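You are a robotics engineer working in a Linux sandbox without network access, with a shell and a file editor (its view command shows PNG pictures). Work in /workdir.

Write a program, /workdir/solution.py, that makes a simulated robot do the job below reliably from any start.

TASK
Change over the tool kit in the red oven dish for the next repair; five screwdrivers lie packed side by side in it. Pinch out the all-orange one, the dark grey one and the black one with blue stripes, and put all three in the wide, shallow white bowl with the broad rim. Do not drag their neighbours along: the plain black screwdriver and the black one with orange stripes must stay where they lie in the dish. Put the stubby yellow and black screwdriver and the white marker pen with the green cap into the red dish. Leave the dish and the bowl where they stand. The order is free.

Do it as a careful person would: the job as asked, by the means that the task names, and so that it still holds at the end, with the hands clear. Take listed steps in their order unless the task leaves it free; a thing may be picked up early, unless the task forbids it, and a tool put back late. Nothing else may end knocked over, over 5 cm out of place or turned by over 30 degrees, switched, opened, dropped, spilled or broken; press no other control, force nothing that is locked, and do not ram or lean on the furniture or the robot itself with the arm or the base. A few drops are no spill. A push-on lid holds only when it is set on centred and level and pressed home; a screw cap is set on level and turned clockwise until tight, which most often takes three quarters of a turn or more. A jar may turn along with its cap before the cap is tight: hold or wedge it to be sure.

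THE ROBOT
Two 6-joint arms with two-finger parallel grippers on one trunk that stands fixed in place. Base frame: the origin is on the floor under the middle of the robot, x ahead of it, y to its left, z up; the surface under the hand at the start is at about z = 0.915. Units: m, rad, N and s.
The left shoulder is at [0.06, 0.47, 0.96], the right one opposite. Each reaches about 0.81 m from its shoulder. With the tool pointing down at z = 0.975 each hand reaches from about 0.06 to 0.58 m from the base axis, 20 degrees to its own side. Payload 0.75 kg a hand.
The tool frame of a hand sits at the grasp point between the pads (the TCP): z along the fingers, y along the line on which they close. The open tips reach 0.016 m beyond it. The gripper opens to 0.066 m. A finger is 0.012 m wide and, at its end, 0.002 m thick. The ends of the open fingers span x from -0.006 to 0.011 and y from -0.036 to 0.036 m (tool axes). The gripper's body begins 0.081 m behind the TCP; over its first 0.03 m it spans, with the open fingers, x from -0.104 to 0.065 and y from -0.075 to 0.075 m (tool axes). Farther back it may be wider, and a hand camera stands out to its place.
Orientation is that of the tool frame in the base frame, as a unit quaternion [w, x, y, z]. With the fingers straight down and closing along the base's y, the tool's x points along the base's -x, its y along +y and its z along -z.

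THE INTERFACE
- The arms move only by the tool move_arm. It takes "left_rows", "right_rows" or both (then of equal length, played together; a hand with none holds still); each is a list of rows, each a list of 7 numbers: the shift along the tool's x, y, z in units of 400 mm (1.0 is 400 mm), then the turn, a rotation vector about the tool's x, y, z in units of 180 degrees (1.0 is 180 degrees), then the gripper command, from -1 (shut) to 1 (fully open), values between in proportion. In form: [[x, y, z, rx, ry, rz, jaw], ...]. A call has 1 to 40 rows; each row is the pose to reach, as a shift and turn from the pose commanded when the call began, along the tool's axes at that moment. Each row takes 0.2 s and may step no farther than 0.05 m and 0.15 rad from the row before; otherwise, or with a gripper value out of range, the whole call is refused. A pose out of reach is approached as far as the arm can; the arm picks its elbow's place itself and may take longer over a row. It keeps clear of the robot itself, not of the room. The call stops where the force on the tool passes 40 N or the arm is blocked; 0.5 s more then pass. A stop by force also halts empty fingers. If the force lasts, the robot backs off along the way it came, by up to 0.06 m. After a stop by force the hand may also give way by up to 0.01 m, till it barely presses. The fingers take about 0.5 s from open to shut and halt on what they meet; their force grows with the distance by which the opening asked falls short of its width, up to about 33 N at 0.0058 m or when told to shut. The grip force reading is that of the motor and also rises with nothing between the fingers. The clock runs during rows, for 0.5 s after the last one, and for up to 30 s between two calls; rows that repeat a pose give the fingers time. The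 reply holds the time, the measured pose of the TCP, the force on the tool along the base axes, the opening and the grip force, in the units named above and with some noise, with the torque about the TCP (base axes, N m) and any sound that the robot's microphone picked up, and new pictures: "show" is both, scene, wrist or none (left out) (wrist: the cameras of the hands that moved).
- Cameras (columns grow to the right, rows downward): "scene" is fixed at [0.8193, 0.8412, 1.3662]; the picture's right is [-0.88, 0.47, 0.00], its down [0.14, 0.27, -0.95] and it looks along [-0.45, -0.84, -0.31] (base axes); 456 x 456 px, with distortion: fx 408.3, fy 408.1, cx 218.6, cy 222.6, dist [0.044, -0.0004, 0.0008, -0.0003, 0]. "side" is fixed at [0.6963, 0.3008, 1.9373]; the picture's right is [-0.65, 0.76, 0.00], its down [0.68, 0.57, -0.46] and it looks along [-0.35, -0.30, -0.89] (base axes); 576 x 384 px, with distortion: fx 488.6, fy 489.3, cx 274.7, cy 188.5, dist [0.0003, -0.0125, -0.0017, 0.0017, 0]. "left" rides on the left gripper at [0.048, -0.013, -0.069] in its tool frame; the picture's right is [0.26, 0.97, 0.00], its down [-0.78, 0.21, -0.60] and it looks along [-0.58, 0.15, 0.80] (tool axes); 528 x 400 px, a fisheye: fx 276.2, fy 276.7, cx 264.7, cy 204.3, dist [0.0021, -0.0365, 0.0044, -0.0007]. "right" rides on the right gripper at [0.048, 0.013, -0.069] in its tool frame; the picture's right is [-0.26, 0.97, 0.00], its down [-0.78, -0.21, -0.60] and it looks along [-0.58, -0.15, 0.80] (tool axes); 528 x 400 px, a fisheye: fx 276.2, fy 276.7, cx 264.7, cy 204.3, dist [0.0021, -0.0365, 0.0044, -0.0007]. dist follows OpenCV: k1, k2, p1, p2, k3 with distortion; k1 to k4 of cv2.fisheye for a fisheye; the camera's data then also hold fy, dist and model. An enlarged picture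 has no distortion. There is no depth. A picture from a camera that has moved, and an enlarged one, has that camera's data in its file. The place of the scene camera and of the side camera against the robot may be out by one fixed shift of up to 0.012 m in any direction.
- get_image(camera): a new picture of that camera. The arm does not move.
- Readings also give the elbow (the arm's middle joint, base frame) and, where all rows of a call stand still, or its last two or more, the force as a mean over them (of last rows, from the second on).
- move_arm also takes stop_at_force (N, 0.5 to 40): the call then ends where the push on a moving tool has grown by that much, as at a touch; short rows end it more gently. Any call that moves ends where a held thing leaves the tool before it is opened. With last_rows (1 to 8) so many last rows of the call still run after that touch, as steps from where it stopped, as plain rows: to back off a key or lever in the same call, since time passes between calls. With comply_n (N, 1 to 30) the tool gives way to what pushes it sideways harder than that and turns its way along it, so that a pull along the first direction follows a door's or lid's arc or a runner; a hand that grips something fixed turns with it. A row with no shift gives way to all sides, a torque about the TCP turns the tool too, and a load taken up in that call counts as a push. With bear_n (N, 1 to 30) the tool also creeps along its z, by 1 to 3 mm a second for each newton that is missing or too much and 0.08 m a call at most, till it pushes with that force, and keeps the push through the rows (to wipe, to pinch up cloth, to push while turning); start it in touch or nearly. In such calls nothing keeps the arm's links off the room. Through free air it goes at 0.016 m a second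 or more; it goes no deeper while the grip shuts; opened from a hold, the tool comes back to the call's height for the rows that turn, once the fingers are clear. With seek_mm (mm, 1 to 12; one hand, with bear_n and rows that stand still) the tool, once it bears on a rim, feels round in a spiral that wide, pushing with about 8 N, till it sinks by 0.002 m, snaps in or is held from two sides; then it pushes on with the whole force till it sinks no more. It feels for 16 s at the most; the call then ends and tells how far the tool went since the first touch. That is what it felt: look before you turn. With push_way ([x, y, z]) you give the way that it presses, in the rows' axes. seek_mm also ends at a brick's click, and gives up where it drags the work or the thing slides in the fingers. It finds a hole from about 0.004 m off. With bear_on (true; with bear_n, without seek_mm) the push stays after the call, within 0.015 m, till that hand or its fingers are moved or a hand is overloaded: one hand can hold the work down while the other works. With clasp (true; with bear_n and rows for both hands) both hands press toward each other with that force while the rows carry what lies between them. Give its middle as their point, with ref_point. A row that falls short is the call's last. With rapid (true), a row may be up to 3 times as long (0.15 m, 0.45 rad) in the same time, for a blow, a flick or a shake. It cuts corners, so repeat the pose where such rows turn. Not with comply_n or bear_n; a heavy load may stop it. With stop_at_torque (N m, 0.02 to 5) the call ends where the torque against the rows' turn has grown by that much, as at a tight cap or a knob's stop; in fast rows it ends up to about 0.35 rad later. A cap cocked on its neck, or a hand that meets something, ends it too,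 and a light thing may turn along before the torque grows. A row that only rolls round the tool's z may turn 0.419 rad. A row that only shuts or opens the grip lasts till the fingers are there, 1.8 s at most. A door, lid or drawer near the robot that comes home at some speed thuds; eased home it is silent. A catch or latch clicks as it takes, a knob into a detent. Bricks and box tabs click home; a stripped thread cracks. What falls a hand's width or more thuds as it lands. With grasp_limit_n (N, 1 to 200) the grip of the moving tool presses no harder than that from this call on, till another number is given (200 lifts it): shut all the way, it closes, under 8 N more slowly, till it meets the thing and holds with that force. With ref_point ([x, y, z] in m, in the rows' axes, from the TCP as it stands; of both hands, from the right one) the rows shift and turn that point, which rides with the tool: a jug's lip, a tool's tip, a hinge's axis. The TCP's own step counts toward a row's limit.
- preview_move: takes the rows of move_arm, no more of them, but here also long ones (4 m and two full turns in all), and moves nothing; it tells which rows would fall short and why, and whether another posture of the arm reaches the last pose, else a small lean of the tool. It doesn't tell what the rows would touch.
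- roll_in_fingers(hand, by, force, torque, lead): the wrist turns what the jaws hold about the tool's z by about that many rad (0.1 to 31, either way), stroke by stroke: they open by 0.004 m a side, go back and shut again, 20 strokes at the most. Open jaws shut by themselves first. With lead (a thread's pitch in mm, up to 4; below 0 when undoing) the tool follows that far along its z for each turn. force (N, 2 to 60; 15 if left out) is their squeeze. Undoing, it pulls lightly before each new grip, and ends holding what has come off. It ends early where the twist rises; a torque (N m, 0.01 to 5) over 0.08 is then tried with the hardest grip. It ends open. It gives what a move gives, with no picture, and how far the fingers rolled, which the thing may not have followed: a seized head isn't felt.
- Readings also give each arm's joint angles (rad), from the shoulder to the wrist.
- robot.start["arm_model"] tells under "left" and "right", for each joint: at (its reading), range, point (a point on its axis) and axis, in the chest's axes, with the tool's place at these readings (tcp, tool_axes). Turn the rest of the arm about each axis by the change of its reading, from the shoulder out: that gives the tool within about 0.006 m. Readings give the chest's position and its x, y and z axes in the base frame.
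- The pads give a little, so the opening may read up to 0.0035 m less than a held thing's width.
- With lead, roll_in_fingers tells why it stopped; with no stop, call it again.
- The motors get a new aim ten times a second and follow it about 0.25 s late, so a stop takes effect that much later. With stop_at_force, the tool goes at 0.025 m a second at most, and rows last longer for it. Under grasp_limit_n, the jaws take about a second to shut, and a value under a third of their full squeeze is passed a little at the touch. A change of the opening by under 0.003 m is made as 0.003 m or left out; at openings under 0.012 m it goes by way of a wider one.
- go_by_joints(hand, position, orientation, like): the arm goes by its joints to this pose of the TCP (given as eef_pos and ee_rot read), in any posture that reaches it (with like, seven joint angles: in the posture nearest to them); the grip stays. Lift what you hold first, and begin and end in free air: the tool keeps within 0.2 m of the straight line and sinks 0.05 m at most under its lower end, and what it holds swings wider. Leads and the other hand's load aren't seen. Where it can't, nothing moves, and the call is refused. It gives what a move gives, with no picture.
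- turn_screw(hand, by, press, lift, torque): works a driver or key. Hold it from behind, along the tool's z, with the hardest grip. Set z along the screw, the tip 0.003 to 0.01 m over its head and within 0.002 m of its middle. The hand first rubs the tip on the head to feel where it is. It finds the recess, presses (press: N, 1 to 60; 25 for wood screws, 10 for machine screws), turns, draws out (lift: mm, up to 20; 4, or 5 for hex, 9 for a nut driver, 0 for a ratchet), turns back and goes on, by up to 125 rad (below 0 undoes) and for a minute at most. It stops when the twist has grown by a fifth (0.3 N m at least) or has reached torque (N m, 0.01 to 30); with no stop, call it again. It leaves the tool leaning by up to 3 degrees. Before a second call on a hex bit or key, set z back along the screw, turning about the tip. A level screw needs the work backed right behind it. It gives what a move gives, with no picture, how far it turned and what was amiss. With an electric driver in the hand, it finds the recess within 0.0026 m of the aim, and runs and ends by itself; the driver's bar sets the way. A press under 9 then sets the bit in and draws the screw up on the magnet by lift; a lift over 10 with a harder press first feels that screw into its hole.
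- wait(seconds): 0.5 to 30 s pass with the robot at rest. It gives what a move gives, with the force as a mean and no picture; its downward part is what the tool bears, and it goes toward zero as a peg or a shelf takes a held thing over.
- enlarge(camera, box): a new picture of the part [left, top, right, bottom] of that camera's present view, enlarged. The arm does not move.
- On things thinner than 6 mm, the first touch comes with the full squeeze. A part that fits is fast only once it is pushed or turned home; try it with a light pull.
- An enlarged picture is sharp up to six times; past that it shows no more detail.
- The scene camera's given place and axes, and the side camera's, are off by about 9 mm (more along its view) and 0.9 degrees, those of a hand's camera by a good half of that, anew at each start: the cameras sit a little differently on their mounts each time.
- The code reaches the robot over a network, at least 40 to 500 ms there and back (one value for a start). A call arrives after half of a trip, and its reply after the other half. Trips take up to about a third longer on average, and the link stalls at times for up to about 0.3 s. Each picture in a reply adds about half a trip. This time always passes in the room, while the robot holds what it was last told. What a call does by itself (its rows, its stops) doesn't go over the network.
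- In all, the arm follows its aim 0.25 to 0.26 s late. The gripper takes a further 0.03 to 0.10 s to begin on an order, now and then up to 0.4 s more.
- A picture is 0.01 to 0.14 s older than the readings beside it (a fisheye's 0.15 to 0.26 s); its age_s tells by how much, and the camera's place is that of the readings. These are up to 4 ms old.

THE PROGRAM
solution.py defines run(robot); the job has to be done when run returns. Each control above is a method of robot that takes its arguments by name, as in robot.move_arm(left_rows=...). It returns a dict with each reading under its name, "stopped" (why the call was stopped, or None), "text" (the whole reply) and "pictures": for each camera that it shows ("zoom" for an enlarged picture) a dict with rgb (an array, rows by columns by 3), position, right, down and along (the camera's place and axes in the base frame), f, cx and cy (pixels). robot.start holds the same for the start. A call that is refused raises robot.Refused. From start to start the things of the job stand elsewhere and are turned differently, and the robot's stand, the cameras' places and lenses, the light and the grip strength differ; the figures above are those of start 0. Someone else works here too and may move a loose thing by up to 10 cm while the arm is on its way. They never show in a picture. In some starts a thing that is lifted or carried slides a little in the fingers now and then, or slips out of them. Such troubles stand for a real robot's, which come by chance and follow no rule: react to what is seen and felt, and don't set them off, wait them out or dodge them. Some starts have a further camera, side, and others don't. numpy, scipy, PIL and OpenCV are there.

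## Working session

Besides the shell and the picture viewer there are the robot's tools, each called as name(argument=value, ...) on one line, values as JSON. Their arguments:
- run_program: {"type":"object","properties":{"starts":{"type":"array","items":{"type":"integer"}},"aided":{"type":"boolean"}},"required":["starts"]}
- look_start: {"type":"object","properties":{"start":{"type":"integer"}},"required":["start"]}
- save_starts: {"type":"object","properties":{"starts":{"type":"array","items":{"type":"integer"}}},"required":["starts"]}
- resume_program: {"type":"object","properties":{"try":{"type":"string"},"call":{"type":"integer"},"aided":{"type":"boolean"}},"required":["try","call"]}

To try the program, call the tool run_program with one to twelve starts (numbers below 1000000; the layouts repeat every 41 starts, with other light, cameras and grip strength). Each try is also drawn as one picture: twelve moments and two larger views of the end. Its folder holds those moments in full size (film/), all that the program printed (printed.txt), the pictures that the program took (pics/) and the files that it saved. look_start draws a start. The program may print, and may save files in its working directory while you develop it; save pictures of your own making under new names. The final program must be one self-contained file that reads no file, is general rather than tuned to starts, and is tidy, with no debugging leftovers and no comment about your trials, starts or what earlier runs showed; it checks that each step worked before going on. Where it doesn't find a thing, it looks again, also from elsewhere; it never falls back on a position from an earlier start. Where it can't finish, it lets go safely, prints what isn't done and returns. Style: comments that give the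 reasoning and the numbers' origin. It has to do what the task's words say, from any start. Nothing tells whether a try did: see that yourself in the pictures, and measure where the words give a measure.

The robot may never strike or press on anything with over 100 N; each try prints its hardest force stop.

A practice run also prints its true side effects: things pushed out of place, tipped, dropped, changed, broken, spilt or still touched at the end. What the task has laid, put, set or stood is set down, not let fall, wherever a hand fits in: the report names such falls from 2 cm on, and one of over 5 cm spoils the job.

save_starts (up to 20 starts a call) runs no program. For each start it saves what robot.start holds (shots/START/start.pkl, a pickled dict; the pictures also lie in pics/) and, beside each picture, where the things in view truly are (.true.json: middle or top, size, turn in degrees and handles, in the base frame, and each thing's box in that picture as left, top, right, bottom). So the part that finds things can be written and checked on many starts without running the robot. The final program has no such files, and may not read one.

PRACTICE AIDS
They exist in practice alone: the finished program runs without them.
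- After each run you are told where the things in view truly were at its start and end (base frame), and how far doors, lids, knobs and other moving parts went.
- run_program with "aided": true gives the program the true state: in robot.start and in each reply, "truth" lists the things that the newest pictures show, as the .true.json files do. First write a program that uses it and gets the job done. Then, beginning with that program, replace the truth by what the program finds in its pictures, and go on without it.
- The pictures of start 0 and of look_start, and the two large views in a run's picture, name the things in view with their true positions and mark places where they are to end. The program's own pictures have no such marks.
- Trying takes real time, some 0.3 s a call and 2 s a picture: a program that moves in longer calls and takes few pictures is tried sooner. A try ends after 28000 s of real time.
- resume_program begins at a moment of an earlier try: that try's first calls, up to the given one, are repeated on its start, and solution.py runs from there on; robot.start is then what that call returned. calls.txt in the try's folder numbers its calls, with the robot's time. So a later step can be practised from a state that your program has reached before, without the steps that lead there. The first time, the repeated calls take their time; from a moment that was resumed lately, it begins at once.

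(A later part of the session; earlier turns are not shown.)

```bash
cd /workdir && cat src/a_head.py src/e_plan.py
```

```text
"""Change over the tool kit in the red oven dish."""
from contextlib import contextmanager
from copy import copy
from dataclasses import dataclass
from functools import partial

import cv2
import numpy as np
from scipy.interpolate import interp1d
from scipy.spatial import ConvexHull
from scipy.spatial.transform import Rotation, Slerp

# ----------------------------------------------------------------------------------------------
# The things.  All sizes (m) are the things' own, measured on enlarged pictures of them.
# ----------------------------------------------------------------------------------------------

TOP = 0.915                         # the work top, as the robot's description gives it
DISH_HALF = np.array([0.1463, 0.1063])      # inner edge of the red rim: half length, half width
DISH_CORNER = 0.032                 # corner radius of that edge
DISH_RIM = TOP + 0.060
DISH_FLOOR = TOP + 0.006
BOWL_RADIUS = 0.114
BOWL_RIM = TOP + 0.045
BOWL_PROFILE = ([0.049, 0.082, BOWL_RADIUS], [TOP + 0.008, TOP + 0.0405, BOWL_RIM])  # radius, z


@dataclass(frozen=True)
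class Kind:
    """A round, long thing.  Stations run along its axis from the butt (0) to the tip."""
    name: str
    paint: str          # colour of the handle, or of the pen's cap
    mark: str           # colour of the ribs, or of the pen's plug
    stations: tuple
    radii: tuple
    height: float       # of the axis, when it lies on something flat
    balance: float      # station of the centre of mass
    grips: tuple        # (station, cost) of the places where it can be pinched

    @property
    def length(self):
        return self.stations[-1]

    def radius(self, station):
        return np.interp(station, self.stations, self.radii)


def screwdriver(name, paint, mark, length, handle, radius, packed=True):
    # All handles have one outline: butt, ribbed grip, waist and collar; then comes the shaft.
    # The grip has six sides, and lies level on one of them.
    along = handle * np.array([0, 0.10, 0.55, 0.78, 0.90, 1.0])
    across = radius * np.array([0.65, 1, 1, 0.68, 0.85, 0.5])
    # Packed handles lie 4 to 6 mm apart, but the shafts 30 mm: just ahead of the collar the
    # fingers touch no neighbour.  The waist and the ribs are second best.
    grips = ((handle + 0.016, 0), (handle + 0.022, 1.5), (0.76 * handle, 4), (0.48 * handle, 5),
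             (0.22 * handle, 5)) if packed else ((0.38 * handle, 0), (handle + 0.017, 4))
    return Kind(name, paint, mark, (*along, handle + 1e-4, length), (*across, 0.0026, 0.0026),
                np.cos(np.pi / 6) * radius, 0.35 * handle + 0.16 * length, grips)


ORANGE = screwdriver("all-orange screwdriver", "orange", "orange", 0.140, 0.085, 0.014)
GREY = screwdriver("dark grey screwdriver", "dark", None, 0.170, 0.095, 0.015)
BLUE = screwdriver("black screwdriver with blue stripes", "dark", "blue", 0.200, 0.100, 0.016)
BLACK = screwdriver("plain black screwdriver", "dark", None, 0.170, 0.095, 0.015)
STRIPED = screwdriver("black screwdriver with orange stripes", "dark", "orange",
                      0.195, 0.100, 0.014)
STUBBY = screwdriver("stubby screwdriver", "yellow", "dim", 0.090, 0.055, 0.016, packed=False)
PEN = Kind("marker pen", "green", "green", (0, 0.0865, 0.0885, 0.135),
           (0.0085, 0.0085, 0.009, 0.009), 0.009, 0.070, ((0.068, 0), (0.048, 2), (0.028, 5)))

TO_BOWL = (BLUE, GREY, ORANGE)      # the longest first, while the bowl is still empty
TO_DISH = (STUBBY, PEN)
TO_STAY = (BLACK, STRIPED)


@dataclass
class Lie:
    """How a thing lies: the middle of its butt end, and the unit vector from there to its tip."""
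    butt: np.ndarray
    axis: np.ndarray

    def at(self, station):
        return self.butt + np.multiply.outer(station, self.axis)


# ----------------------------------------------------------------------------------------------
# Geometry
# ----------------------------------------------------------------------------------------------

UP = np.array([0.0, 0.0, 1.0])
DOWNWARD = np.diag([-1.0, 1.0, -1.0])       # the tool's axes with the fingers straight down


def unit(v):
    return v / (np.linalg.norm(v, axis=-1, keepdims=True) + 1e-12)


def ramp(x, zero, one):
    return np.clip((x - zero) / (one - zero), 0, 1)


def wrap(angle):
    return (angle + np.pi) % (2 * np.pi) - np.pi


def turn(rotvec):
    return Rotation.from_rotvec(rotvec).as_matrix()


def rotvec(matrix):
    return Rotation.from_matrix(matrix).as_rotvec()


def euler(order, *angles):
    return Rotation.from_euler(order, np.stack(np.broadcast_arrays(*angles), -1)).as_matrix()


def direction(heading, slope=0.0):
    heading, slope = np.broadcast_arrays(heading, slope)
    return np.stack([np.cos(heading) * np.cos(slope), np.sin(heading) * np.cos(slope),
                     np.sin(slope)], -1)


def heading_of(v):
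    return np.arctan2(v[..., 1], v[..., 0])


def grid(*axes):
    """Every combination of the values, as one flat array for each axis."""
    return [a.ravel() for a in np.meshgrid(*axes, indexing="ij")]


def in_dish_axes(dish, xy):
    """Points along and across the dish, which stands at dish = (x, y, heading)."""
    c, s = np.cos(dish[2]), np.sin(dish[2])
    return (xy[..., :2] - dish[:2]) @ np.array([[c, -s], [s, c]])


def outside_rim(dish, xy):
    """Distance of points from the inner edge of the dish's rim; below 0 inside."""
    q = np.abs(in_dish_axes(dish, xy)) - DISH_HALF + DISH_CORNER
    return np.linalg.norm(np.maximum(q, 0), axis=-1) + np.minimum(q.max(-1), 0) - DISH_CORNER


# ----------------------------------------------------------------------------------------------
# Planning: where the hand fits, and where a thing comes to rest
# ----------------------------------------------------------------------------------------------

def surface(dish, bowl, things, xy, thinner=0.0):
    """Height at these places of the top, the dish, the bowl, or a thing that lies there."""
    # The dish's wall leans out by 12 mm and is 4 mm thick; a handle juts 29 mm from each end.
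    xy, out = xy[..., :2], outside_rim(dish, xy)
    along, across = np.moveaxis(np.abs(in_dish_axes(dish, xy)), -1, 0)
    handle = (along < DISH_HALF[0] + 0.029) & (across < 0.068)
    wall = np.interp(out, [-0.018, -0.011, 0], [DISH_FLOOR, DISH_FLOOR + 0.007, DISH_RIM])
    well = np.interp(np.linalg.norm(xy - bowl, axis=-1), *BOWL_PROFILE, right=TOP)
    height = np.maximum(np.where((out < 0.004) | handle, wall, TOP), well)
    for kind, lie in things.items():
        flat, offset = lie.axis[:2], xy - lie.butt[:2]
        station = offset @ flat / max(flat @ flat, 0.05)
        radius = np.maximum(kind.radius(station) - thinner, 0)
        rise = radius ** 2 - (offset @ unit(flat[::-1] * [1, -1])) ** 2
        crest = lie.butt[2] + station * lie.axis[2] + np.sqrt(np.abs(rise))
        covered = (rise > 0) & (station > 0) & (station < kind.length)
        height = np.where(covered, np.maximum(height, crest), height)
    return height


def floor_under(height_at, kind, middle, heading, count, degrees, spare=0.0):
    """Stations counted from the centre of mass at middle, and the lowest the axis can be at each.

    The underside is probed at its corners and so many more stations, and at these angles from
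    straight down, as if it were larger all round by spare.
    """
    station = np.union1d(kind.stations, np.linspace(0, kind.length, count))
    ahead, radius = station - kind.balance, kind.radius(station)[:, None]
    angle = np.radians(degrees)
    along, aside = (direction(heading + a)[:, None, None] for a in (0, np.pi / 2))
    stretched = ahead + spare * (2 * station / kind.length - 1)
    points = (middle[:, None, None] + stretched[:, None, None] * along
              + ((radius + spare) * np.sin(angle))[..., None] * aside)
    return ahead, (height_at(points) + np.minimum(radius * np.cos(angle), kind.height)).max(-1)


def level_at(ahead, floor, slope):
    """Height of the centre of mass at which a thing, lowered at this slope, first touches.

    ahead are stations counted from that centre, floor the lowest that the axis can be at each.
    """
    return (floor - np.multiply.outer(np.tan(slope), ahead)).max(-1)


def settle(ahead, floor):
    """The slope at which the centre of mass gets lowest, and its height then."""
    slopes = np.radians(np.arange(-24, 25, 2))
    levels = np.stack([level_at(ahead, floor, slope) for slope in slopes], -1)
    return slopes[levels.argmin(-1)], levels.min(-1)


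class Relief:
    """The height of all that is known to stand on the top, in a square round some place."""
    CELL = 0.001
    HALF = 0.27
    MARGINS = (-3, 0, 2, 4, 7, 11, 16)      # mm

    def __init__(self, centre, height_at):
        self.corner = centre[:2] - self.HALF
        line = np.arange(0, 2 * self.HALF, self.CELL)
        xy = self.corner + np.stack(np.meshgrid(line, line, indexing="ij"), -1)
        self.height = height_at(xy).astype(np.float32)
        self.grown = []
        for margin in self.MARGINS:
            disc = cv2.getStructuringElement(cv2.MORPH_ELLIPSE, (2 * abs(margin) + 1,) * 2)
            outer, spread = (np.maximum, cv2.dilate) if margin > 0 else (np.minimum, cv2.erode)
            self.grown.append(outer(self.height + margin * 0.001, spread(self.height, disc)))

    def cells(self, points):
        index = np.clip(np.rint((points[..., :2] - self.corner) / self.CELL).astype(int),
                        0, len(self.height) - 1)
        return index[..., 0], index[..., 1]

    def height_at(self, points):
        return self.height[self.cells(points)]

    def room(self, points):
        """How many of the margins each point keeps; 0 if it is deep inside something."""
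        cells = self.cells(points)
        return sum(points[..., 2] > grown[cells] for grown in self.grown)


FINGER_SKIN = np.concatenate([FINGER[:4] + share * (FINGER[4:] - FINGER[:4])
                              for share in (0, 0.12, 0.25, 0.4, 0.6, 0.8, 1)])
FINGER_SKIN = np.concatenate([FINGER_SKIN, (FINGER_SKIN[1::4] + FINGER_SKIN[3::4]) / 2])


def crowding(relief, position, axes, opening):
    """Cost of how near the hand comes to other things in each pose.

    The fingertips are placed to about 2 mm; farther back the hand's unknown lean adds to that.
    """
    cost = 0
    for points, prices in ((fingers(FINGER_SKIN, opening), (70, 18, 5, 1, 0, 0, 0, 0)),
                           (fingers(KNUCKLE, opening), (200, 90, 30, 12, 5, 2, 0.5, 0)),
                           (HAND, (300, 120, 60, 25, 10, 4, 1, 0))):
        placed = position[:, None] + points @ axes.swapaxes(1, 2)
        price = np.array(prices)[relief.room(placed)]
        cost = cost + price.max(1) + price.mean(1)
    return cost


def strain_cost(arm, position, axes):
    """Cost of how hard each pose is for the arm; one like a pose that has failed is shunned."""
    strain = np.maximum(arm.strain(position, axes), arm.strain(position + 0.015 * UP, axes))
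    cost = np.where(strain < 1, 10 * strain ** 2, np.inf)
    for snag in arm.snags:
        cost += 12 * ((np.linalg.norm(position - snag.position, axis=1) < 0.03)
                      & (np.linalg.norm(rotvec(axes @ snag.axes.T), axis=1) < 0.3))
    return cost


def thing_axes(heading, slope, roll):
    """Axes whose x is the thing's axis and whose z is up, rolled about the thing."""
    return euler("ZYX", heading, -slope, roll)


@dataclass
class Hold:
    """A thing in the fingers: its axes (see thing_axes) and its butt, in the tool's axes."""
    axes: np.ndarray
    butt: np.ndarray
    width: float        # of the thing between the pads

    def tool_pose(self, butt, axes):
        tool = axes @ self.axes.T
        return butt - tool @ self.butt, tool

    def lie(self, position, axes):
        return Lie(position + axes @ self.butt, axes @ self.axes[:, 0])

    def gap(self, kind, points):
        """Least distance from the thing's surface to these points (tool axes)."""
        q = (points - self.butt) @ self.axes
        beyond = q[:, 0] - np.clip(q[:, 0], 0, kind.length)
        aside = np.hypot(q[:, 1], q[:, 2]) - kind.radius(q[:, 0])
        return np.where(beyond == 0, aside, np.hypot(beyond, np.maximum(aside, 0))).min()


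def make_hold(kind, station, pitch, flipped, share):
    """The fingers lean toward the butt by pitch; the camera is over the tip unless flipped."""
    tool = euler("YZ", pitch, np.pi * (not flipped)) @ DOWNWARD
    # At its full share the axis is pinched 9 mm above the fingertips, or as deep as leaves them
    # 2.5 mm over the floor.
    depth = min(0.009, (kind.height - 0.0025 - 0.005 * abs(np.sin(pitch))) / np.cos(pitch))
    pinch = np.array([PADS[0], 0, 0.016 - share * depth])
    width = 2 * kind.radius(station + np.array([-0.008, 0, 0.008])).max()
    return Hold(tool.T, pinch - station * tool.T[:, 0], width)


@dataclass
class Spots:
    """Ways to set a thing down: where its butt is and its axes at the release, with a cost."""
    butt: np.ndarray
    axes: np.ndarray
    cost: np.ndarray


def spots_from(relief, kind, middle, heading, cost, spare, keep=260):
    """Let the thing settle at each place, and list releases at and near that resting pose."""
    probes = (relief.height_at, kind, middle, heading, 36, [-80, -55, -28, 0, 28, 55, 80])
    ahead, floor = floor_under(*probes)
    slope, level = settle(ahead, floor)
    wide = floor_under(*probes, spare)[1]
    # Where it would rest 2 cm higher than it need, it is on top of another thing.
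    higher = level - level.min()
    cost = (cost + 1000 * higher + 20 * ramp(higher, 0.01, 0.02)
            + 200 * (level_at(ahead, wide, slope) - level))
    best = np.argsort(cost)[:keep]
    i, tip, lift, roll = grid(best, np.radians([-15, -10, -5, 0, 5]), [0.002, 0.008],
                              np.radians(np.arange(-30, 31, 10)))
    release = level_at(ahead, floor[i], slope[i] + tip) + lift
    axes = thing_axes(heading[i], slope[i] + tip, roll)
    butt = np.c_[middle[i, :2], release] - kind.balance * axes[:, :, 0]
    sink = release - level[i]
    return Spots(butt, axes, cost[i] + 250 * sink + 15000 * sink ** 2 + 3 * roll ** 2)


def bowl_spots(relief, kind, bowl, aside, waiting):
    """The handle goes down into the well, as far across as leaves least of the shaft outside.

    The well takes three handles side by side if they lie at its middle and one width aside.
    The hand needs 9 cm round the places of the things that are waiting to be fetched from the top,
    so the shaft should not jut out toward them.
    """
    heading, back, side = grid(np.radians(np.arange(0, 360, 10)), np.arange(0.02, 0.061, 0.01),
                               np.arange(-0.04, 0.041, 0.01))
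    middle = (np.r_[bowl, 0] + (kind.balance - back)[:, None] * direction(heading)
              + side[:, None] * direction(heading + np.pi / 2))
    tip = middle + (kind.length - kind.balance) * direction(heading)
    cost = (100 * (0.06 - back) + 300 * np.abs(np.abs(side) - aside)
            + 10 * ramp(np.hypot(kind.length / 2 - back, side), 0.06, 0.08))
    for place in waiting:
        cost += 30 * ramp(np.linalg.norm((tip - place)[:, :2], axis=1), 0.09, 0.04)
    return spots_from(relief, kind, middle, heading, cost, 0.002, keep=1000)


def dish_spots(relief, kind, dish, source):
    """Flat on the dish's floor, in the half nearer the source; the other is for the next thing."""
    heading, along, across = grid(dish[2] + np.radians(np.arange(0, 360, 15)),
                                  np.arange(-0.11, 0.111, 0.02), np.arange(-0.075, 0.076, 0.0125))
    middle = (np.r_[dish[:2], 0] + along[:, None] * direction(dish[2])
              + across[:, None] * direction(dish[2] + np.pi / 2))
    cost = 40 * np.abs(along - 0.06 * np.sign(in_dish_axes(dish, source)[0]))
    return spots_from(relief, kind, middle, heading, cost, 0.016, keep=400)


@dataclass
class Move:
    """A pose of the tool at which it takes a thing or lets go of it, with the fingers this open."""
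    cost: float
    position: np.ndarray = None
    axes: np.ndarray = None
    opening: float = None
    hold: Hold = None

    @property
    def mouth(self):
        """Back along the fingers, where their tips have just reached the thing."""
        return self.position - 0.012 * self.axes[:, 2]


def best_release(arm, relief, hold, spots, planned=None):
    """The cheapest of the spots for this hold; a release that was planned before is kept to."""
    position, axes = hold.tool_pose(spots.butt, spots.axes)
    span = np.linalg.norm(position - arm.hand * axes[:, :, 2] - arm.shoulder, axis=1)
    near = np.flatnonzero(span < arm.upper + arm.fore + 0.01)
    if not len(near):
        return Move(np.inf)
    cost = spots.cost[near] + strain_cost(arm, position[near], axes[near])
    if planned:
        cost += (5 * np.linalg.norm(rotvec(axes[near] @ planned.axes.T), axis=1)
                 + 30 * np.linalg.norm(position[near] - planned.position, axis=1))
    order = np.argsort(cost)[:1500]
    near, opening = near[order], hold.width + 0.012
    cost = cost[order] + crowding(relief, position[near], axes[near], opening)
    best = near[cost.argmin()]
    return Move(cost.min(), position[best], axes[best], opening, hold)


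def best_grasp(arm, relief, hold, lie):
    """The cheapest roll about the thing, and opening, with which to take it in this hold."""
    roll, spare = grid(np.radians(np.arange(-36, 37, 6)), [0.010, 0.006, 0.003, 0.001])
    position, axes = hold.tool_pose(
        lie.butt, thing_axes(heading_of(lie.axis), np.arcsin(lie.axis[2]), roll))
    opening = hold.width + 2 * spare
    cost = (np.interp(spare, [0.001, 0.003, 0.006, 0.010], [12, 6, 1.5, 0]) + 8 * roll ** 2
            + strain_cost(arm, position, axes))
    # The camera sees the pads 30 degrees off the fingers; at a flat angle it measures less well.
    cost += 14 * ramp(-axes[:, 2] @ direction(np.pi, np.radians(60)), np.cos(0.65), np.cos(1.2))
    if np.isfinite(cost.min()):
        cost = cost + crowding(relief, position, axes, opening)
    best = cost.argmin()
    return Move(cost[best], position[best], axes[best], opening[best], hold)


def way_out(arm, relief, kind, lie):
    """The shift that brings a thing just pinched on the top out from under a rim or a handle."""
    heading, way = grid(np.arange(16) * np.pi / 8, np.arange(0, 0.07, 0.006))
    shift = way[:, None] * direction(heading)
    station, side = grid(np.linspace(0, kind.length, 30), [-1, 0, 1])
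    over = lie.at(station) + np.outer(side * kind.radius(station), np.cross(UP, lie.axis))
    over[:, 2] = TOP + 0.03         # lower than anything juts out
    caught = (relief.room(over + shift[:, None]) < 4).any(1)
    if not caught[0]:
        return shift[0]
    position, axes = arm.pose[0] + shift, np.tile(arm.pose[1], (len(shift), 1, 1))
    return shift[(100 * caught + 500 * way + strain_cost(arm, position, axes)
                  + crowding(relief, position + 0.005 * UP, axes, arm.opening)).argmin()]


def grasps(arm, relief, kind, lie):
    """The best grasp for each way to hold the thing."""
    for station, price in kind.grips:
        for pitch, flipped in zip(*grid(np.radians(np.arange(-45, 46, 5)), [False, True])):
            options = []
            for share, shallow in ((1, 0), (0.6, 4)):
                hold = make_hold(kind, station, pitch, flipped, share)
                # Only the pads may touch the thing: not the camera, nor a finger's flank.
                # That must still be so if they come down 5 mm nearer to the handle than planned.
                amiss = make_hold(kind, station - 0.005, pitch, flipped, share)
                if (hold.gap(kind, HAND) > 0.010
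                        and amiss.gap(kind, fingers(FINGER_SKIN, amiss.width)) > -0.001):
                    options.append(best_grasp(arm, relief, hold, lie))
                    options[-1].cost += price + shallow + 3 * pitch ** 2
            if options:
                yield min(options, key=lambda move: move.cost)


def best_transfer(arms, source, kind, lie, goal, spots):
    """The arm and grasp that cost least with their release; source and goal are Reliefs."""
    least, best = np.inf, (None, None)
    if len(spots.cost):
        options = [(grasp, arm) for arm in arms for grasp in grasps(arm, source, kind, lie)]
        for grasp, arm in sorted(options, key=lambda option: option[0].cost):
            if grasp.cost + spots.cost.min() >= least:
                break
            cost = grasp.cost + best_release(arm, goal, grasp.hold, spots).cost
            if cost < least:
                least, best = cost, (arm, grasp)
    return best
```

```bash
cd /workdir && cat src/h_job.py
```

```text
# ----------------------------------------------------------------------------------------------
# The job
# ----------------------------------------------------------------------------------------------

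CLEAR = DISH_RIM + 0.065        # the empty hand travels above this, well over all that is in play
ROUNDS = 3                      # of going through the list and then looking the work over
TRIES = 5                       # for each thing in each round


def backed_off(move, height, place=None):
    """Back along the fingers from a grasp or release up to this height, with a place in view."""
    place = move.position if place is None else (move.position + 2 * place) / 3
    way = max(0.105, (height - place[2]) / -move.axes[2, 2])
    return place - move.axes @ [-0.014, 0, way], move.axes


class Job:
    def __init__(self, robot):
        self.scene = Scene(robot)
        self.arms = self.scene.arms
        self.grasp = None       # the newest one
        self.shy = set()        # things that the hand could not see as it came for them

    @contextmanager
    def attempt(self):
        """A setback ends the step within; what the hands hold is then brought up to date."""
        try:
            yield
        except Setback as setback:
            print(f"Setback: {setback}.")
            for arm in self.arms:
                arm.errand = None
                if arm.is_bereft():
                    self.unload(arm)

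    def holder(self):
        return next((arm for arm in self.arms if arm.load), None)

    # Getting about

    def safe_height(self, arm):
        """A held thing may pivot in the fingers; even hanging down it must clear the dish's rim."""
        if not arm.load:
            return CLEAR
        ends = arm.hold.butt + np.outer([0, arm.load.length], arm.hold.axes[:, 0])
        return max(CLEAR, DISH_RIM + 0.01 + np.linalg.norm(ends, axis=1).max())

    def rise(self, arm):
        """Up to the height for travel, gently at first.  Only there do empty fingers open wide."""
        position, axes = arm.pose
        height = self.safe_height(arm) - position[2]
        if height > 0.05:
            arm.move(*arm.above(position, axes, 0.035), step=0.012)
        if height > 0.012:
            arm.move(*arm.above(position, axes, height))
        if not arm.load:
            arm.jaw = FULL_OPENING

    def travel(self, arm, position, axes, within=0.04):
        """Through free air to this pose or one near it, with the other arm out of the way."""
        for other in self.arms:
            if other is not arm:
                self.park(other)
        self.rise(arm)
        position = np.r_[position[:2], max(position[2], self.safe_height(arm))]
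        then = arm.errand and (arm.errand.position, arm.errand.axes)
        arm.move(*arm.eased(position, axes, 0.6, 0.08, then), 0.03 if arm.load else 0.045, within)

    def park(self, arm):
        """High on its own side, as the left hand is at the start."""
        position = np.array([0.28, 0.9 * arm.shoulder[1], TOP + 0.245])
        if np.linalg.norm(arm.pose[0] - position) > 0.08:
            self.rise(arm)
            arm.move(*arm.eased(position, DOWNWARD, 0.3, 0), 0.045, 0.05)

    # Looking

    def view(self, place, distance, arm=None, kinds=()):
        """Look at a place, with the nearer arm if none is given; seek these things and the lost."""
        scene = self.scene
        arm = arm or min(self.arms, key=lambda arm: np.linalg.norm(place - arm.shoulder)
                         + 0.3 * np.linalg.norm(place - arm.pose[0]))
        arm.errand = None
        self.travel(arm, *arm.viewpoint(place, distance))
        view = scene.look(arm)
        scene.seek(view, scene.lost.union(kinds))

    def places_to_look(self, thing):
        """Places and distances: round where it should be, then wherever no view has been yet."""
        scene = self.scene
        last, dish = scene.place_of(thing), scene.place_of(DISH)
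        if last is None and thing in TO_BOWL + TO_STAY:
            last = dish
        if last is not None:
            yield from ((last, 0.22), (last, 0.28))
            yield from ((last + 0.05 * way, 0.19) for way in direction(np.radians([180, 60, 300])))
        centre = next(place for place in (last, dish, CELLS.mean(0)) if place is not None)
        worth = np.exp(-np.linalg.norm(CELLS - centre, axis=1) / 0.2)
        # A view from 27 cm takes in some 15 cm round its place, so these overlap.
        places = [np.array([x, y, TOP + 0.015])
                  for x in (0.38, 0.58, 0.76) for y in np.linspace(-0.48, 0.48, 5)]
        while places:
            unseen = worth * (1.02 - scene.swept.get(thing, False))
            gains = [unseen[np.linalg.norm(CELLS - at, axis=1) < 0.15].sum() for at in places]
            yield places.pop(np.argmax(gains)), 0.27

    def find(self, *wanted, arm=None):
        """Look from one place after another till none of these is lost."""
        for thing in wanted:
            places = self.places_to_look(thing)
            while thing in self.scene.lost:
                place = next(places, None)
                if place is None:
                    raise Missing(f"the {thing.name} was not found")
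                self.view(*place, arm)

    # Moving one thing

    def spots(self, kind, source):
        """The relief round the thing's goal, and the ways to set it down there."""
        scene = self.scene
        relief = scene.relief(scene.place_of(GOALS[kind]), kind)
        if GOALS[kind] is DISH:
            return relief, dish_spots(relief, kind, scene.dish, source)
        first = not any(scene.is_home(other) for other in TO_BOWL)
        waiting = [scene.place_of(other) for other in TO_DISH
                   if other in scene.lies and not scene.is_home(other)]
        return relief, bowl_spots(relief, kind, scene.bowl, 0 if first else 0.03, waiting)

    def pick(self, kind):
        """Pinch the thing and lift it clear."""
        scene = self.scene
        source = scene.place_of(kind)
        arm, grasp = best_transfer(self.arms, scene.relief(source, kind), kind, scene.lies[kind],
                                   *self.spots(kind, source))
        if arm is None:
            scene.lost.add(kind)
            raise Setback(f"the {kind.name} is out of reach")
        if not arm.error.any():     # this hand has not seen a rim yet
            self.view((scene.place_of(DISH) + source) / 2, 0.27, arm)
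        arm.errand = grasp
        self.travel(arm, *backed_off(grasp, CLEAR, source), 0.012)
        scene.seek(scene.look(arm), {kind})
        if kind not in scene.seen and kind not in self.shy:
            self.shy.add(kind)
            scene.lost.add(kind)
        grasp = self.aim_again(arm, kind, grasp)

        # A last look from 35 mm, where the hand's error is all but that of the grasp itself.
        arm.move(*arm.above(grasp.position, grasp.axes, 0.075), 0.02)
        arm.move(*arm.above(grasp.mouth, grasp.axes, 0.025), 0.015, 0.004)
        scene.look(arm)
        grasp = self.aim_again(arm, kind, grasp)
        over = arm.above(grasp.mouth, grasp.axes, 0.021)
        if np.linalg.norm((arm.pose[0] - over[0])[:2]) > 0.004:
            arm.move(*over, 0.01, 0.003)
        scene.lost.add(kind)        # whatever happens now, it has to be seen again
        scene.taken = [other for other in scene.taken if other is not kind] + [kind]
        scene.touch(source)
        # If leaning fingers came straight down all the way, one would land on the thing.
        arm.move(grasp.mouth, grasp.axes, 0.01, 0.004)
        arm.move(grasp.position, grasp.axes, 0.01, 0.003)

        # The pads give by up to 3.5 mm, and the pinch may be a little off the planned place.
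        arm.set_jaw(0)
        if not 0.7 * grasp.hold.width - 0.0025 < arm.opening < grasp.hold.width + 0.005:
            arm.set_jaw(max(grasp.opening, arm.opening + 0.006))
            arm.fail(f"the fingers missed the {kind.name}")
        arm.load, arm.hold, arm.errand, self.grasp = kind, grasp.hold, None, grasp
        scene.lost.discard(kind)
        lie = scene.lies.pop(kind)
        if scene.vessel_at(lie.at(kind.balance)) is None:
            shift = way_out(arm, scene.relief(source, kind), kind, lie)
            if shift.any():
                arm.move(arm.pose[0] + shift + 0.005 * UP, arm.pose[1], 0.008)
        self.rise(arm)

    def aim_again(self, arm, kind, grasp):
        """The same grasp on the thing as it has just been seen, with the fingers set for it."""
        scene = self.scene
        if kind in scene.lost:
            raise Setback(f"the {kind.name} is not seen where it was")
        lie = scene.lies[kind]
        again = best_grasp(arm, scene.relief(lie.at(kind.balance), kind), grasp.hold, lie)
        if (np.linalg.norm(again.position - grasp.position) > 0.025 or again.cost > grasp.cost + 40
                or np.linalg.norm(rotvec(again.axes @ grasp.axes.T)) > 0.6):
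            raise Setback(f"the {kind.name} has moved")
        arm.errand, arm.jaw = again, again.opening
        return again

    def plan_release(self, arm, planned=None):
        kind = arm.load
        self.find(GOALS[kind], arm=arm)
        relief, spots = self.spots(kind, self.grasp.position)
        arm.errand = release = best_release(arm, relief, arm.hold, spots, planned)
        if not np.isfinite(release.cost):
            raise Setback(f"the {GOALS[kind].name} is out of reach")
        return release

    def place(self, arm):
        """Set the held thing down at its goal, and see where it has come to rest."""
        scene, kind, release = self.scene, arm.load, self.plan_release(arm)
        for again in range(3):
            self.travel(arm, *backed_off(release, self.safe_height(arm)), 0.015)
            # The thing may have slid in the fingers, and the goal may have been moved meanwhile.
            arm.hold = PATTERNS[kind].in_fingers(scene.look(arm), arm.pose, arm.hold)
            unsure = not again and GOALS[kind] not in scene.seen
            if unsure:
                scene.lost.add(GOALS[kind])
            planned, release = release, self.plan_release(arm, release)
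            if (not unsure and np.linalg.norm(rotvec(release.axes @ planned.axes.T)) < 0.3
                    and np.linalg.norm(release.position - planned.position) < 0.04):
                break
        self.set_down(arm, release)
        self.view(scene.place_of(GOALS[kind]), 0.19, arm, {kind})

    def set_down(self, arm, release):
        arm.move(*arm.above(release.position, release.axes, 0.075), 0.02)
        arm.move(*arm.above(release.position, release.axes, 0.03), 0.015, 0.006)
        arm.move(release.position, release.axes, 0.008, 0.008)
        self.let_go(arm, release.opening)

    def let_go(self, arm, opening):
        self.unload(arm)
        arm.set_jaw(opening)
        self.rise(arm)

    def unload(self, arm):
        """The thing leaves the hand here, and is lost till it is seen again."""
        kind, arm.load, arm.errand = arm.load, None, None
        lie = arm.hold.lie(*arm.pose)
        if arm.pose[0][2] > DISH_RIM + 0.03:
            lie = Lie(np.r_[lie.butt[:2], TOP + 0.02], direction(heading_of(lie.axis)))
        self.scene.lies[kind] = lie
        self.scene.lost.add(kind)
        self.scene.touch(self.scene.place_of(kind))

    def put_back(self, arm):
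        """What cannot be delivered goes back where it lay, or else straight down till it rests."""
        with self.attempt():
            self.travel(arm, *backed_off(self.grasp, self.safe_height(arm)))
            self.set_down(arm, self.grasp)
        if arm.load:
            with self.attempt():
                arm.move(np.r_[arm.pose[0][:2], self.grasp.position[2]], arm.pose[1], 0.008)
        if arm.load:
            with self.attempt():
                self.let_go(arm, self.grasp.opening)

    def transfer(self, kind):
        """Take one thing to its goal, trying anew from wherever a setback leaves it."""
        for _ in range(TRIES):
            with self.attempt():
                if not self.holder():
                    try:
                        self.find(DISH, BOWL, kind)
                    except Missing:
                        return
                    if self.scene.is_home(kind):
                        return
                    self.pick(kind)
                self.place(self.holder())
        if self.holder():
            self.put_back(self.holder())

    # The whole

    def work(self):
        scene = self.scene
        # The whole row must be known before the fingers go into it.
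        for _ in range(2):
            with self.attempt():
                self.find(DISH, *TO_BOWL, *TO_STAY)
        for kind in TO_DISH:
            with self.attempt():
                self.find(kind)
        staying = {kind: scene.in_dish(kind) for kind in TO_STAY if kind in scene.lies}
        for _ in range(ROUNDS):
            for kind in TO_BOWL + TO_DISH:
                self.transfer(kind)
            for vessel in (DISH, BOWL):
                if scene.place_of(vessel) is not None:
                    with self.attempt():
                        self.view(scene.place_of(vessel), 0.22)
            if all(scene.is_home(kind) for kind in TO_BOWL + TO_DISH):
                break
        for arm in self.arms:
            with self.attempt():
                self.park(arm)
        self.report(staying)

    def report(self, staying):
        scene = self.scene
        for kind in TO_BOWL + TO_DISH:
            if not scene.is_home(kind):
                print(f"Not done: the {kind.name} is not seen in the {GOALS[kind].name}.")
        for kind, before in staying.items():
            change = scene.in_dish(kind) - before
            if np.linalg.norm(change[:2]) > 0.05 or abs(wrap(change[2])) > np.radians(30):
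                print(f"Amiss: the {kind.name} does not lie where it lay.")


def run(robot):
    Job(robot).work()
```

```bash
cd /workdir && cat src/d_arm.py; cat tools/plan_all.sh; cat /tmp/pstat.py; cat tools/falls.py
```

```text
# ----------------------------------------------------------------------------------------------
# The arms
# ----------------------------------------------------------------------------------------------

FULL_OPENING = 0.066
# Half the dead band (rad) that friction leaves in each joint, shoulder to wrist; measured by
# reversing one joint at a time, and taken a little low so that feeding it forward cannot overshoot.
DEAD_BAND = np.array([0.003, 0.016, 0.007, 0.005, 0.004, 0.004])
TOOL_IN_FLANGE = np.array([[0.0, 0, 1], [0, 1, 0], [-1, 0, 0]])


class Setback(Exception):
    """A step has not worked."""


class Missing(Setback):
    """Something was sought everywhere in vain."""


class Arm:
    """One arm with its gripper.  Its poses are true ones: the reading plus what pictures add."""

    def __init__(self, robot, side):
        self.robot, self.side = robot, side
        model = robot.start["arm_model"][side]
        points = np.array(model["point"])
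        self.shoulder = points[1] + robot.start["chest position"]
        self.upper, self.fore, self.hand = np.linalg.norm(
            [points[3] - points[1], points[5] - points[3], model["tcp"] - points[5]], axis=1)
        self.error = np.zeros(12)       # of the reading: each joint's, then the tool's turn, shift
        self.mount = np.zeros(6)        # the camera's turn and shift on the hand
        self.jaw = FULL_OPENING
        self.load = self.hold = None    # the kind of thing in the fingers, and how they hold it
        self.errand = None              # the grasp or release that it is on its way to
        self.snags = []                 # those that it has failed at
        self.take(robot.start)
        self.aim = self.read            # what was last commanded; rows count from it
        self.play = np.zeros(6)         # where each joint is in its dead band, -1 to 1

    def take(self, reply):
        w, x, y, z = reply[self.side + "_ee_rot"]
        self.read = (np.array(reply[self.side + "_eef_pos"]),
                     Rotation.from_quat([x, y, z, w]).as_matrix())
        self.posture = self.joints(*self.read)
        self.opening = reply[self.side + "_opening"]
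        self.reply = reply

    @property
    def pose(self):
        return self.pose_given(self.error)

    def pose_given(self, error):
        position, axes = self.pose_at(self.posture + error[:6])
        return position + axes @ error[9:], axes @ turn(error[6:9])

    def posture_for(self, position, axes):
        """What the joints read when the hand truly is in this pose."""
        axes = axes @ turn(-self.error[6:9])
        return self.joints(position - axes @ self.error[9:], axes) - self.error[:6]

    def camera(self, picture, mount=None):
        """The camera of a picture just taken, in the tool's axes."""
        mount = self.mount if mount is None else mount
        position, axes = self.read
        u, _, v = np.linalg.svd(np.stack([picture[k] for k in ("right", "down", "along")], 1))
        return Camera(picture, axes.T @ (picture["position"] - position) + mount[3:],
                      turn(mount[:3]) @ axes.T @ u @ v)

    def find_mount(self, picture):
        """Measure how the camera sits on the hand, from the outlines of the black fingers."""
        dark = -np.minimum(picture["rgb"].max(2), 140).astype(np.float32)
        for reaches in ((30, 20, 12), (6, 4, 3)):
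            outline = finger_outline(self.camera(picture), self.opening)
            # The description gives the camera's errors as about 0.5 degrees and 5 mm in all.
            self.mount = fit_outline(
                lambda x: [self.camera(picture, x).project(points) for points in outline],
                np.arange(6), dark, 20, self.mount, np.zeros(6),
                np.diag(np.repeat([0.006, 0.004], 3) ** 2), reaches)[0]

    def joints(self, position, axes):
        """Heading and rise of the upper arm, bend of the elbow, and the wrist's three angles."""
        wrist = position - self.hand * axes[..., 2] - self.shoulder
        heading = heading_of(wrist)
        span = (wrist ** 2).sum(-1) - self.upper ** 2 - self.fore ** 2
        bend = np.arccos(np.clip(span / (2 * self.upper * self.fore), -1, 1))
        rise = (np.arctan2(wrist[..., 2], np.hypot(wrist[..., 0], wrist[..., 1]))
                + np.arctan2(self.fore * np.sin(bend), self.upper + self.fore * np.cos(bend)))
        rest = euler("ZY", heading, bend - rise).swapaxes(-1, -2) @ axes @ TOOL_IN_FLANGE.T
        return np.stack([heading, rise, bend, np.arctan2(rest[..., 1, 0], -rest[..., 2, 0]),
                         np.arccos(np.clip(rest[..., 0, 0], -1, 1)),
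                         np.arctan2(rest[..., 0, 1], rest[..., 0, 2])], -1)

    def pose_at(self, joints):
        heading, rise, bend, *wrist = joints.T
        axes = euler("ZY", heading, bend - rise) @ euler("XYX", *wrist) @ TOOL_IN_FLANGE
        return (self.shoulder + self.upper * direction(heading, rise)
                + self.fore * direction(heading, rise - bend) + self.hand * axes[..., 2]), axes

    def strain(self, position, axes):
        """0 for an easy pose, 1 at the limit of the arm, more beyond it."""
        _, _, bend, twist, pitch, roll = self.posture_for(position, axes).T
        # With the elbow bent by under 0.25 rad the arm is within 5 mm of being stretched out, and
        # below about 0.6 rad the joints' friction alone can read as 40 N and stop a move.
        # The wrist's pitch ends at 2.2 rad, its rolls at 3.05; at a pitch of 0 it flips over.
        return np.max([(0.85 - bend) / 0.6, (pitch - 1.85) / 0.27, (0.6 - pitch) / 0.3,
                       (np.abs(roll) - 2.6) / 0.33, (np.abs(twist) - 1.5) / 0.6, 0 * bend], axis=0)

    def eased(self, position, axes, lean, back, beside=None):
        """The nearest easy pose; the fingers may lean outward and the hand may be drawn in.

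        If the hand is to go straight between it and the pose beside, it may be as hard as that,
        and the wrist must not have to swing round on the way.
        """
        outward = direction(heading_of(position - self.shoulder))
        lean, back = grid(np.linspace(0, lean, 15), np.linspace(0, back, 15))
        position = position - np.outer(back, outward)
        axes = turn(np.outer(lean, np.cross(outward, UP))) @ axes
        cost, allowed = lean + 8 * back, 0.4
        if beside:
            allowed = max(allowed, self.strain(*beside))
            change = self.joints(position, axes) - self.joints(*beside)
            cost += 100 * (np.abs(change[:, 5]) > 2)
        best = (cost + 30 * np.maximum(self.strain(position, axes) - allowed, 0)).argmin()
        return position[best], axes[best]

    def above(self, position, axes, height):
        """The pose that much higher.  Among things the hand rises steeply and keeps its lean."""
        return self.eased(position + height * UP, axes, 5 * max(height - 0.035, 0), 0.6 * height,
                          (position, axes))

    def send(self, positions, axes, **options):
        """Command these poses, in rows within the robot's limits.  False if it stopped the call."""
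        positions = np.r_[[self.aim[0]], positions]
        turns = Rotation.from_matrix(np.r_[[self.aim[1]], axes])
        count = np.maximum(np.linalg.norm(np.diff(positions, axis=0), axis=1) / 0.048,
                           (turns[:-1].inv() * turns[1:]).magnitude() / 0.14).astype(int) + 1
        due, rows = np.r_[0, count.cumsum()], np.arange(1, count.sum() + 1)
        positions = interp1d(due, positions, axis=0)(rows)
        axes = Slerp(due, turns)(rows).as_matrix()
        for first in range(0, len(positions), 20):      # 20 rows turn by well under half a turn
            p, r = positions[first:first + 20], axes[first:first + 20]
            rows = np.c_[(p - self.aim[0]) @ self.aim[1] / 0.4, rotvec(self.aim[1].T @ r) / np.pi,
                         np.full(len(p), 2 * self.jaw / FULL_OPENING - 1)]
            try:
                self.take(self.robot.move_arm(**{self.side + "_rows": rows.tolist()}, **options))
            except self.robot.Refused as refusal:
                self.fail(f"a move was refused: {refusal}")
            self.aim = p[-1], r[-1]
            # A joint trails its command by 0.06 rad at most; beyond that, the row fell short.
            lag = np.abs(self.joints(*self.aim) - self.posture).max()
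            if self.reply["stopped"] or lag > 0.09:
                self.aim, self.play = self.read, np.zeros(6)
            if self.is_bereft():
                raise Setback(f"the {self.load.name} slipped out")
            if self.reply["stopped"]:
                return False
        return True

    def fail(self, why):
        if self.errand:
            self.snags.append(self.errand)
        raise Setback(why)

    def is_bereft(self):
        """Whether the fingers have closed up where they should hold something."""
        return self.load is not None and self.opening < 0.001

    def swing(self, posture, step, feed):
        """Go to a posture with all joints turning evenly, which keeps them in their ranges.

        Over some centimetres that is a straight line; a long way is kept from sagging.  Where a
        joint reverses, its dead band is taken up too.
        """
        before, position = self.posture, self.pose_at(posture)[0]
        change, lag = posture - before, self.joints(*self.aim) - before
        distance = np.linalg.norm(position - self.read[0])
        rows = int(max(distance / step, np.abs(change).max() / 0.11)) + 1
        way, leans = self.pose_at(before + np.outer(np.arange(1, rows + 1) / rows, change))
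        way[:, 2] = np.maximum(way[:, 2], min(self.read[0][2], position[2]))
        play, aims = self.play, []
        for joints in self.joints(way, leans):
            play = np.clip(play + (joints - before) / 0.002, -1, 1)
            aims.append(joints + lag + feed * DEAD_BAND * (play - self.play))
            before = joints
        self.play = play
        return self.send(*self.pose_at(np.array(aims)))

    def move(self, position, axes, step=0.03, within=0.03):
        """Go to a true pose, in rows of this step, and correct till the reading is that near it."""
        miss = np.inf
        for feed in (1, 0.8, 0.5, 0.3):
            # Friction alone can stop a move by force; unlike a thing, it lets the next one get on.
            whole = self.swing(self.posture_for(position, axes), step, feed)
            before, off = miss, self.pose[0] - position
            miss = np.linalg.norm(off)
            if miss < (within if whole else 0.012):
                return
            # Where a correction gains nothing, another would only press harder on what is below.
            if miss > max(0.8 * before, before - 0.01) and (miss > 0.012 or off[2] > 0.7 * miss):
                break
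        if miss > max(within, 0.012):
            self.fail(f"the {self.side} hand did not get to its place")

    def set_jaw(self, opening):
        # Friction alone reads as up to 10 N.  With more, the hand bears on something: it eases off
        # by less than the joints' dead band, so that the fingers do not scrape.
        if self.reply[self.side + "_force"][2] > 12:
            self.send(self.aim[0][None] + 0.003 * UP, self.aim[1][None])
        self.jaw = float(np.clip(opening, 0, FULL_OPENING))
        for _ in range(3):      # a stop by force halts the fingers too
            if self.send(self.aim[0][None], self.aim[1][None]):
                break

    def viewpoint(self, place, distance):
        """The pose that shows a place from that far, as upright as the arm's reach allows.

        The middle of the camera's free view, above the fingertips, is 8 degrees off the fingers.
        """
        lean = np.radians(np.arange(0, 56, 5))
        axes = euler("ZY", heading_of(place - self.shoulder), -lean) @ DOWNWARD
        position = place - axes @ [-0.14 * distance, 0, distance]
        best = (4 * self.strain(position, axes) ** 2 + lean).argmin()
        return position[best], axes[best]


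(python tools/plan_test.py $(seq 0 20) > /tmp/p1.txt & python tools/plan_test.py $(seq 21 40) > /tmp/p2.txt; wait); cat /tmp/p1.txt /tmp/p2.txt > /tmp/p.txt; grep -c . /tmp/p.txt; grep NONE /tmp/p.txt; python - <<'E'
import re,numpy as np
R=[]
for l in open('/tmp/p.txt'):
    m=re.match(r'(\d+) (\w+)\s+(\w) g ([\d.]+).*\| r ([\d.]+).*sink ([-\d.]+)',l)
    if m: R.append((int(m[1]),m[2],float(m[4]),float(m[5]),float(m[6])))
for k in ('blue','grey','orange','stubby','pen'):
    r=[x for x in R if x[1]==k]
    print(k,'g',np.percentile([x[2] for x in r],[50,90,100]).round(1),max(r,key=lambda x:x[2])[0],'r',np.percentile([x[3] for x in r],[50,90,100]).round(1),max(r,key=lambda x:x[3])[0],'sink',max(x[4] for x in r))
E
import re,numpy as np
R=[]
for l in open('/tmp/p.txt'):
    m=re.match(r'(\d+) (\w+)\s+(\w) g ([\d.]+).*\| r ([\d.]+) lean (\d+) b ([\d.]+).*com \[([^\]]*)\] mid ([\d.]+) sink ([-\d.]+)',l)
    if m: R.append((m[2],float(m[4]),float(m[7]),float(m[8].split()[2])-float(m[10])-.915,float(m[9]),float(m[10])))
for k in ('blue','grey','orange'):
    a=np.array([r[1:] for r in R if r[0]==k]); print(k,'bend',np.percentile(a[:,1],[0,10,50]),*[n+str((1e3*np.percentile(a[:,j],[50,75,90,100])).round()) for n,j in (('level',2),('mid r',3),('sink',4))])
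exec(open('/workdir/tools/lib.py').read())
import re
R=[]
for f in sorted(sum([glob.glob(f'runs/{p}*/log.pkl') for p in sys.argv[1:]],[])):
    d=os.path.dirname(f); L=pickle.load(open(f,'rb')); N=open(d+'/notes.txt').read().split('\n')
    for j,l in enumerate(N):
        if '== plan' in l: name,side=l.split()[3:5]; pl=l
        if 'at release' in l:
            i=int(l.split()[0]); z=[]
            for k in range(i,i+9):
                t=[t for t in L[k][2].get('truth') or [] if SHORT.get(TRUE.get(t['name']))==name]
                if t: z.append((k,t[0]['centre'][2],t[0]['foot_top_z'][0]))
            if len(z)>1 and z[0][0]==i: R.append((round(1e3*(z[0][1]-z[-1][1])),round(1e3*(z[0][2]-z[-1][2])),d[5:],i,name,[round(1e3*x[1]) for x in z[:3]],re.findall(r'\[[^\]]*\]',l)[0],re.findall(r'\[[^\]]*\]',pl)[0],'g',pl.split()[5][:4],'r',[m for m in N[:j] if ' release ' in m and 'at' not in m][-1].split()[2][:4]))
for r in sorted(R)[::-1][:14]: print(*r)
for n in ('blue','grey','orange','stubby','pen'): print(n,np.percentile([r[0] for r in R if r[4]==n],[50,75,90,100]))
```

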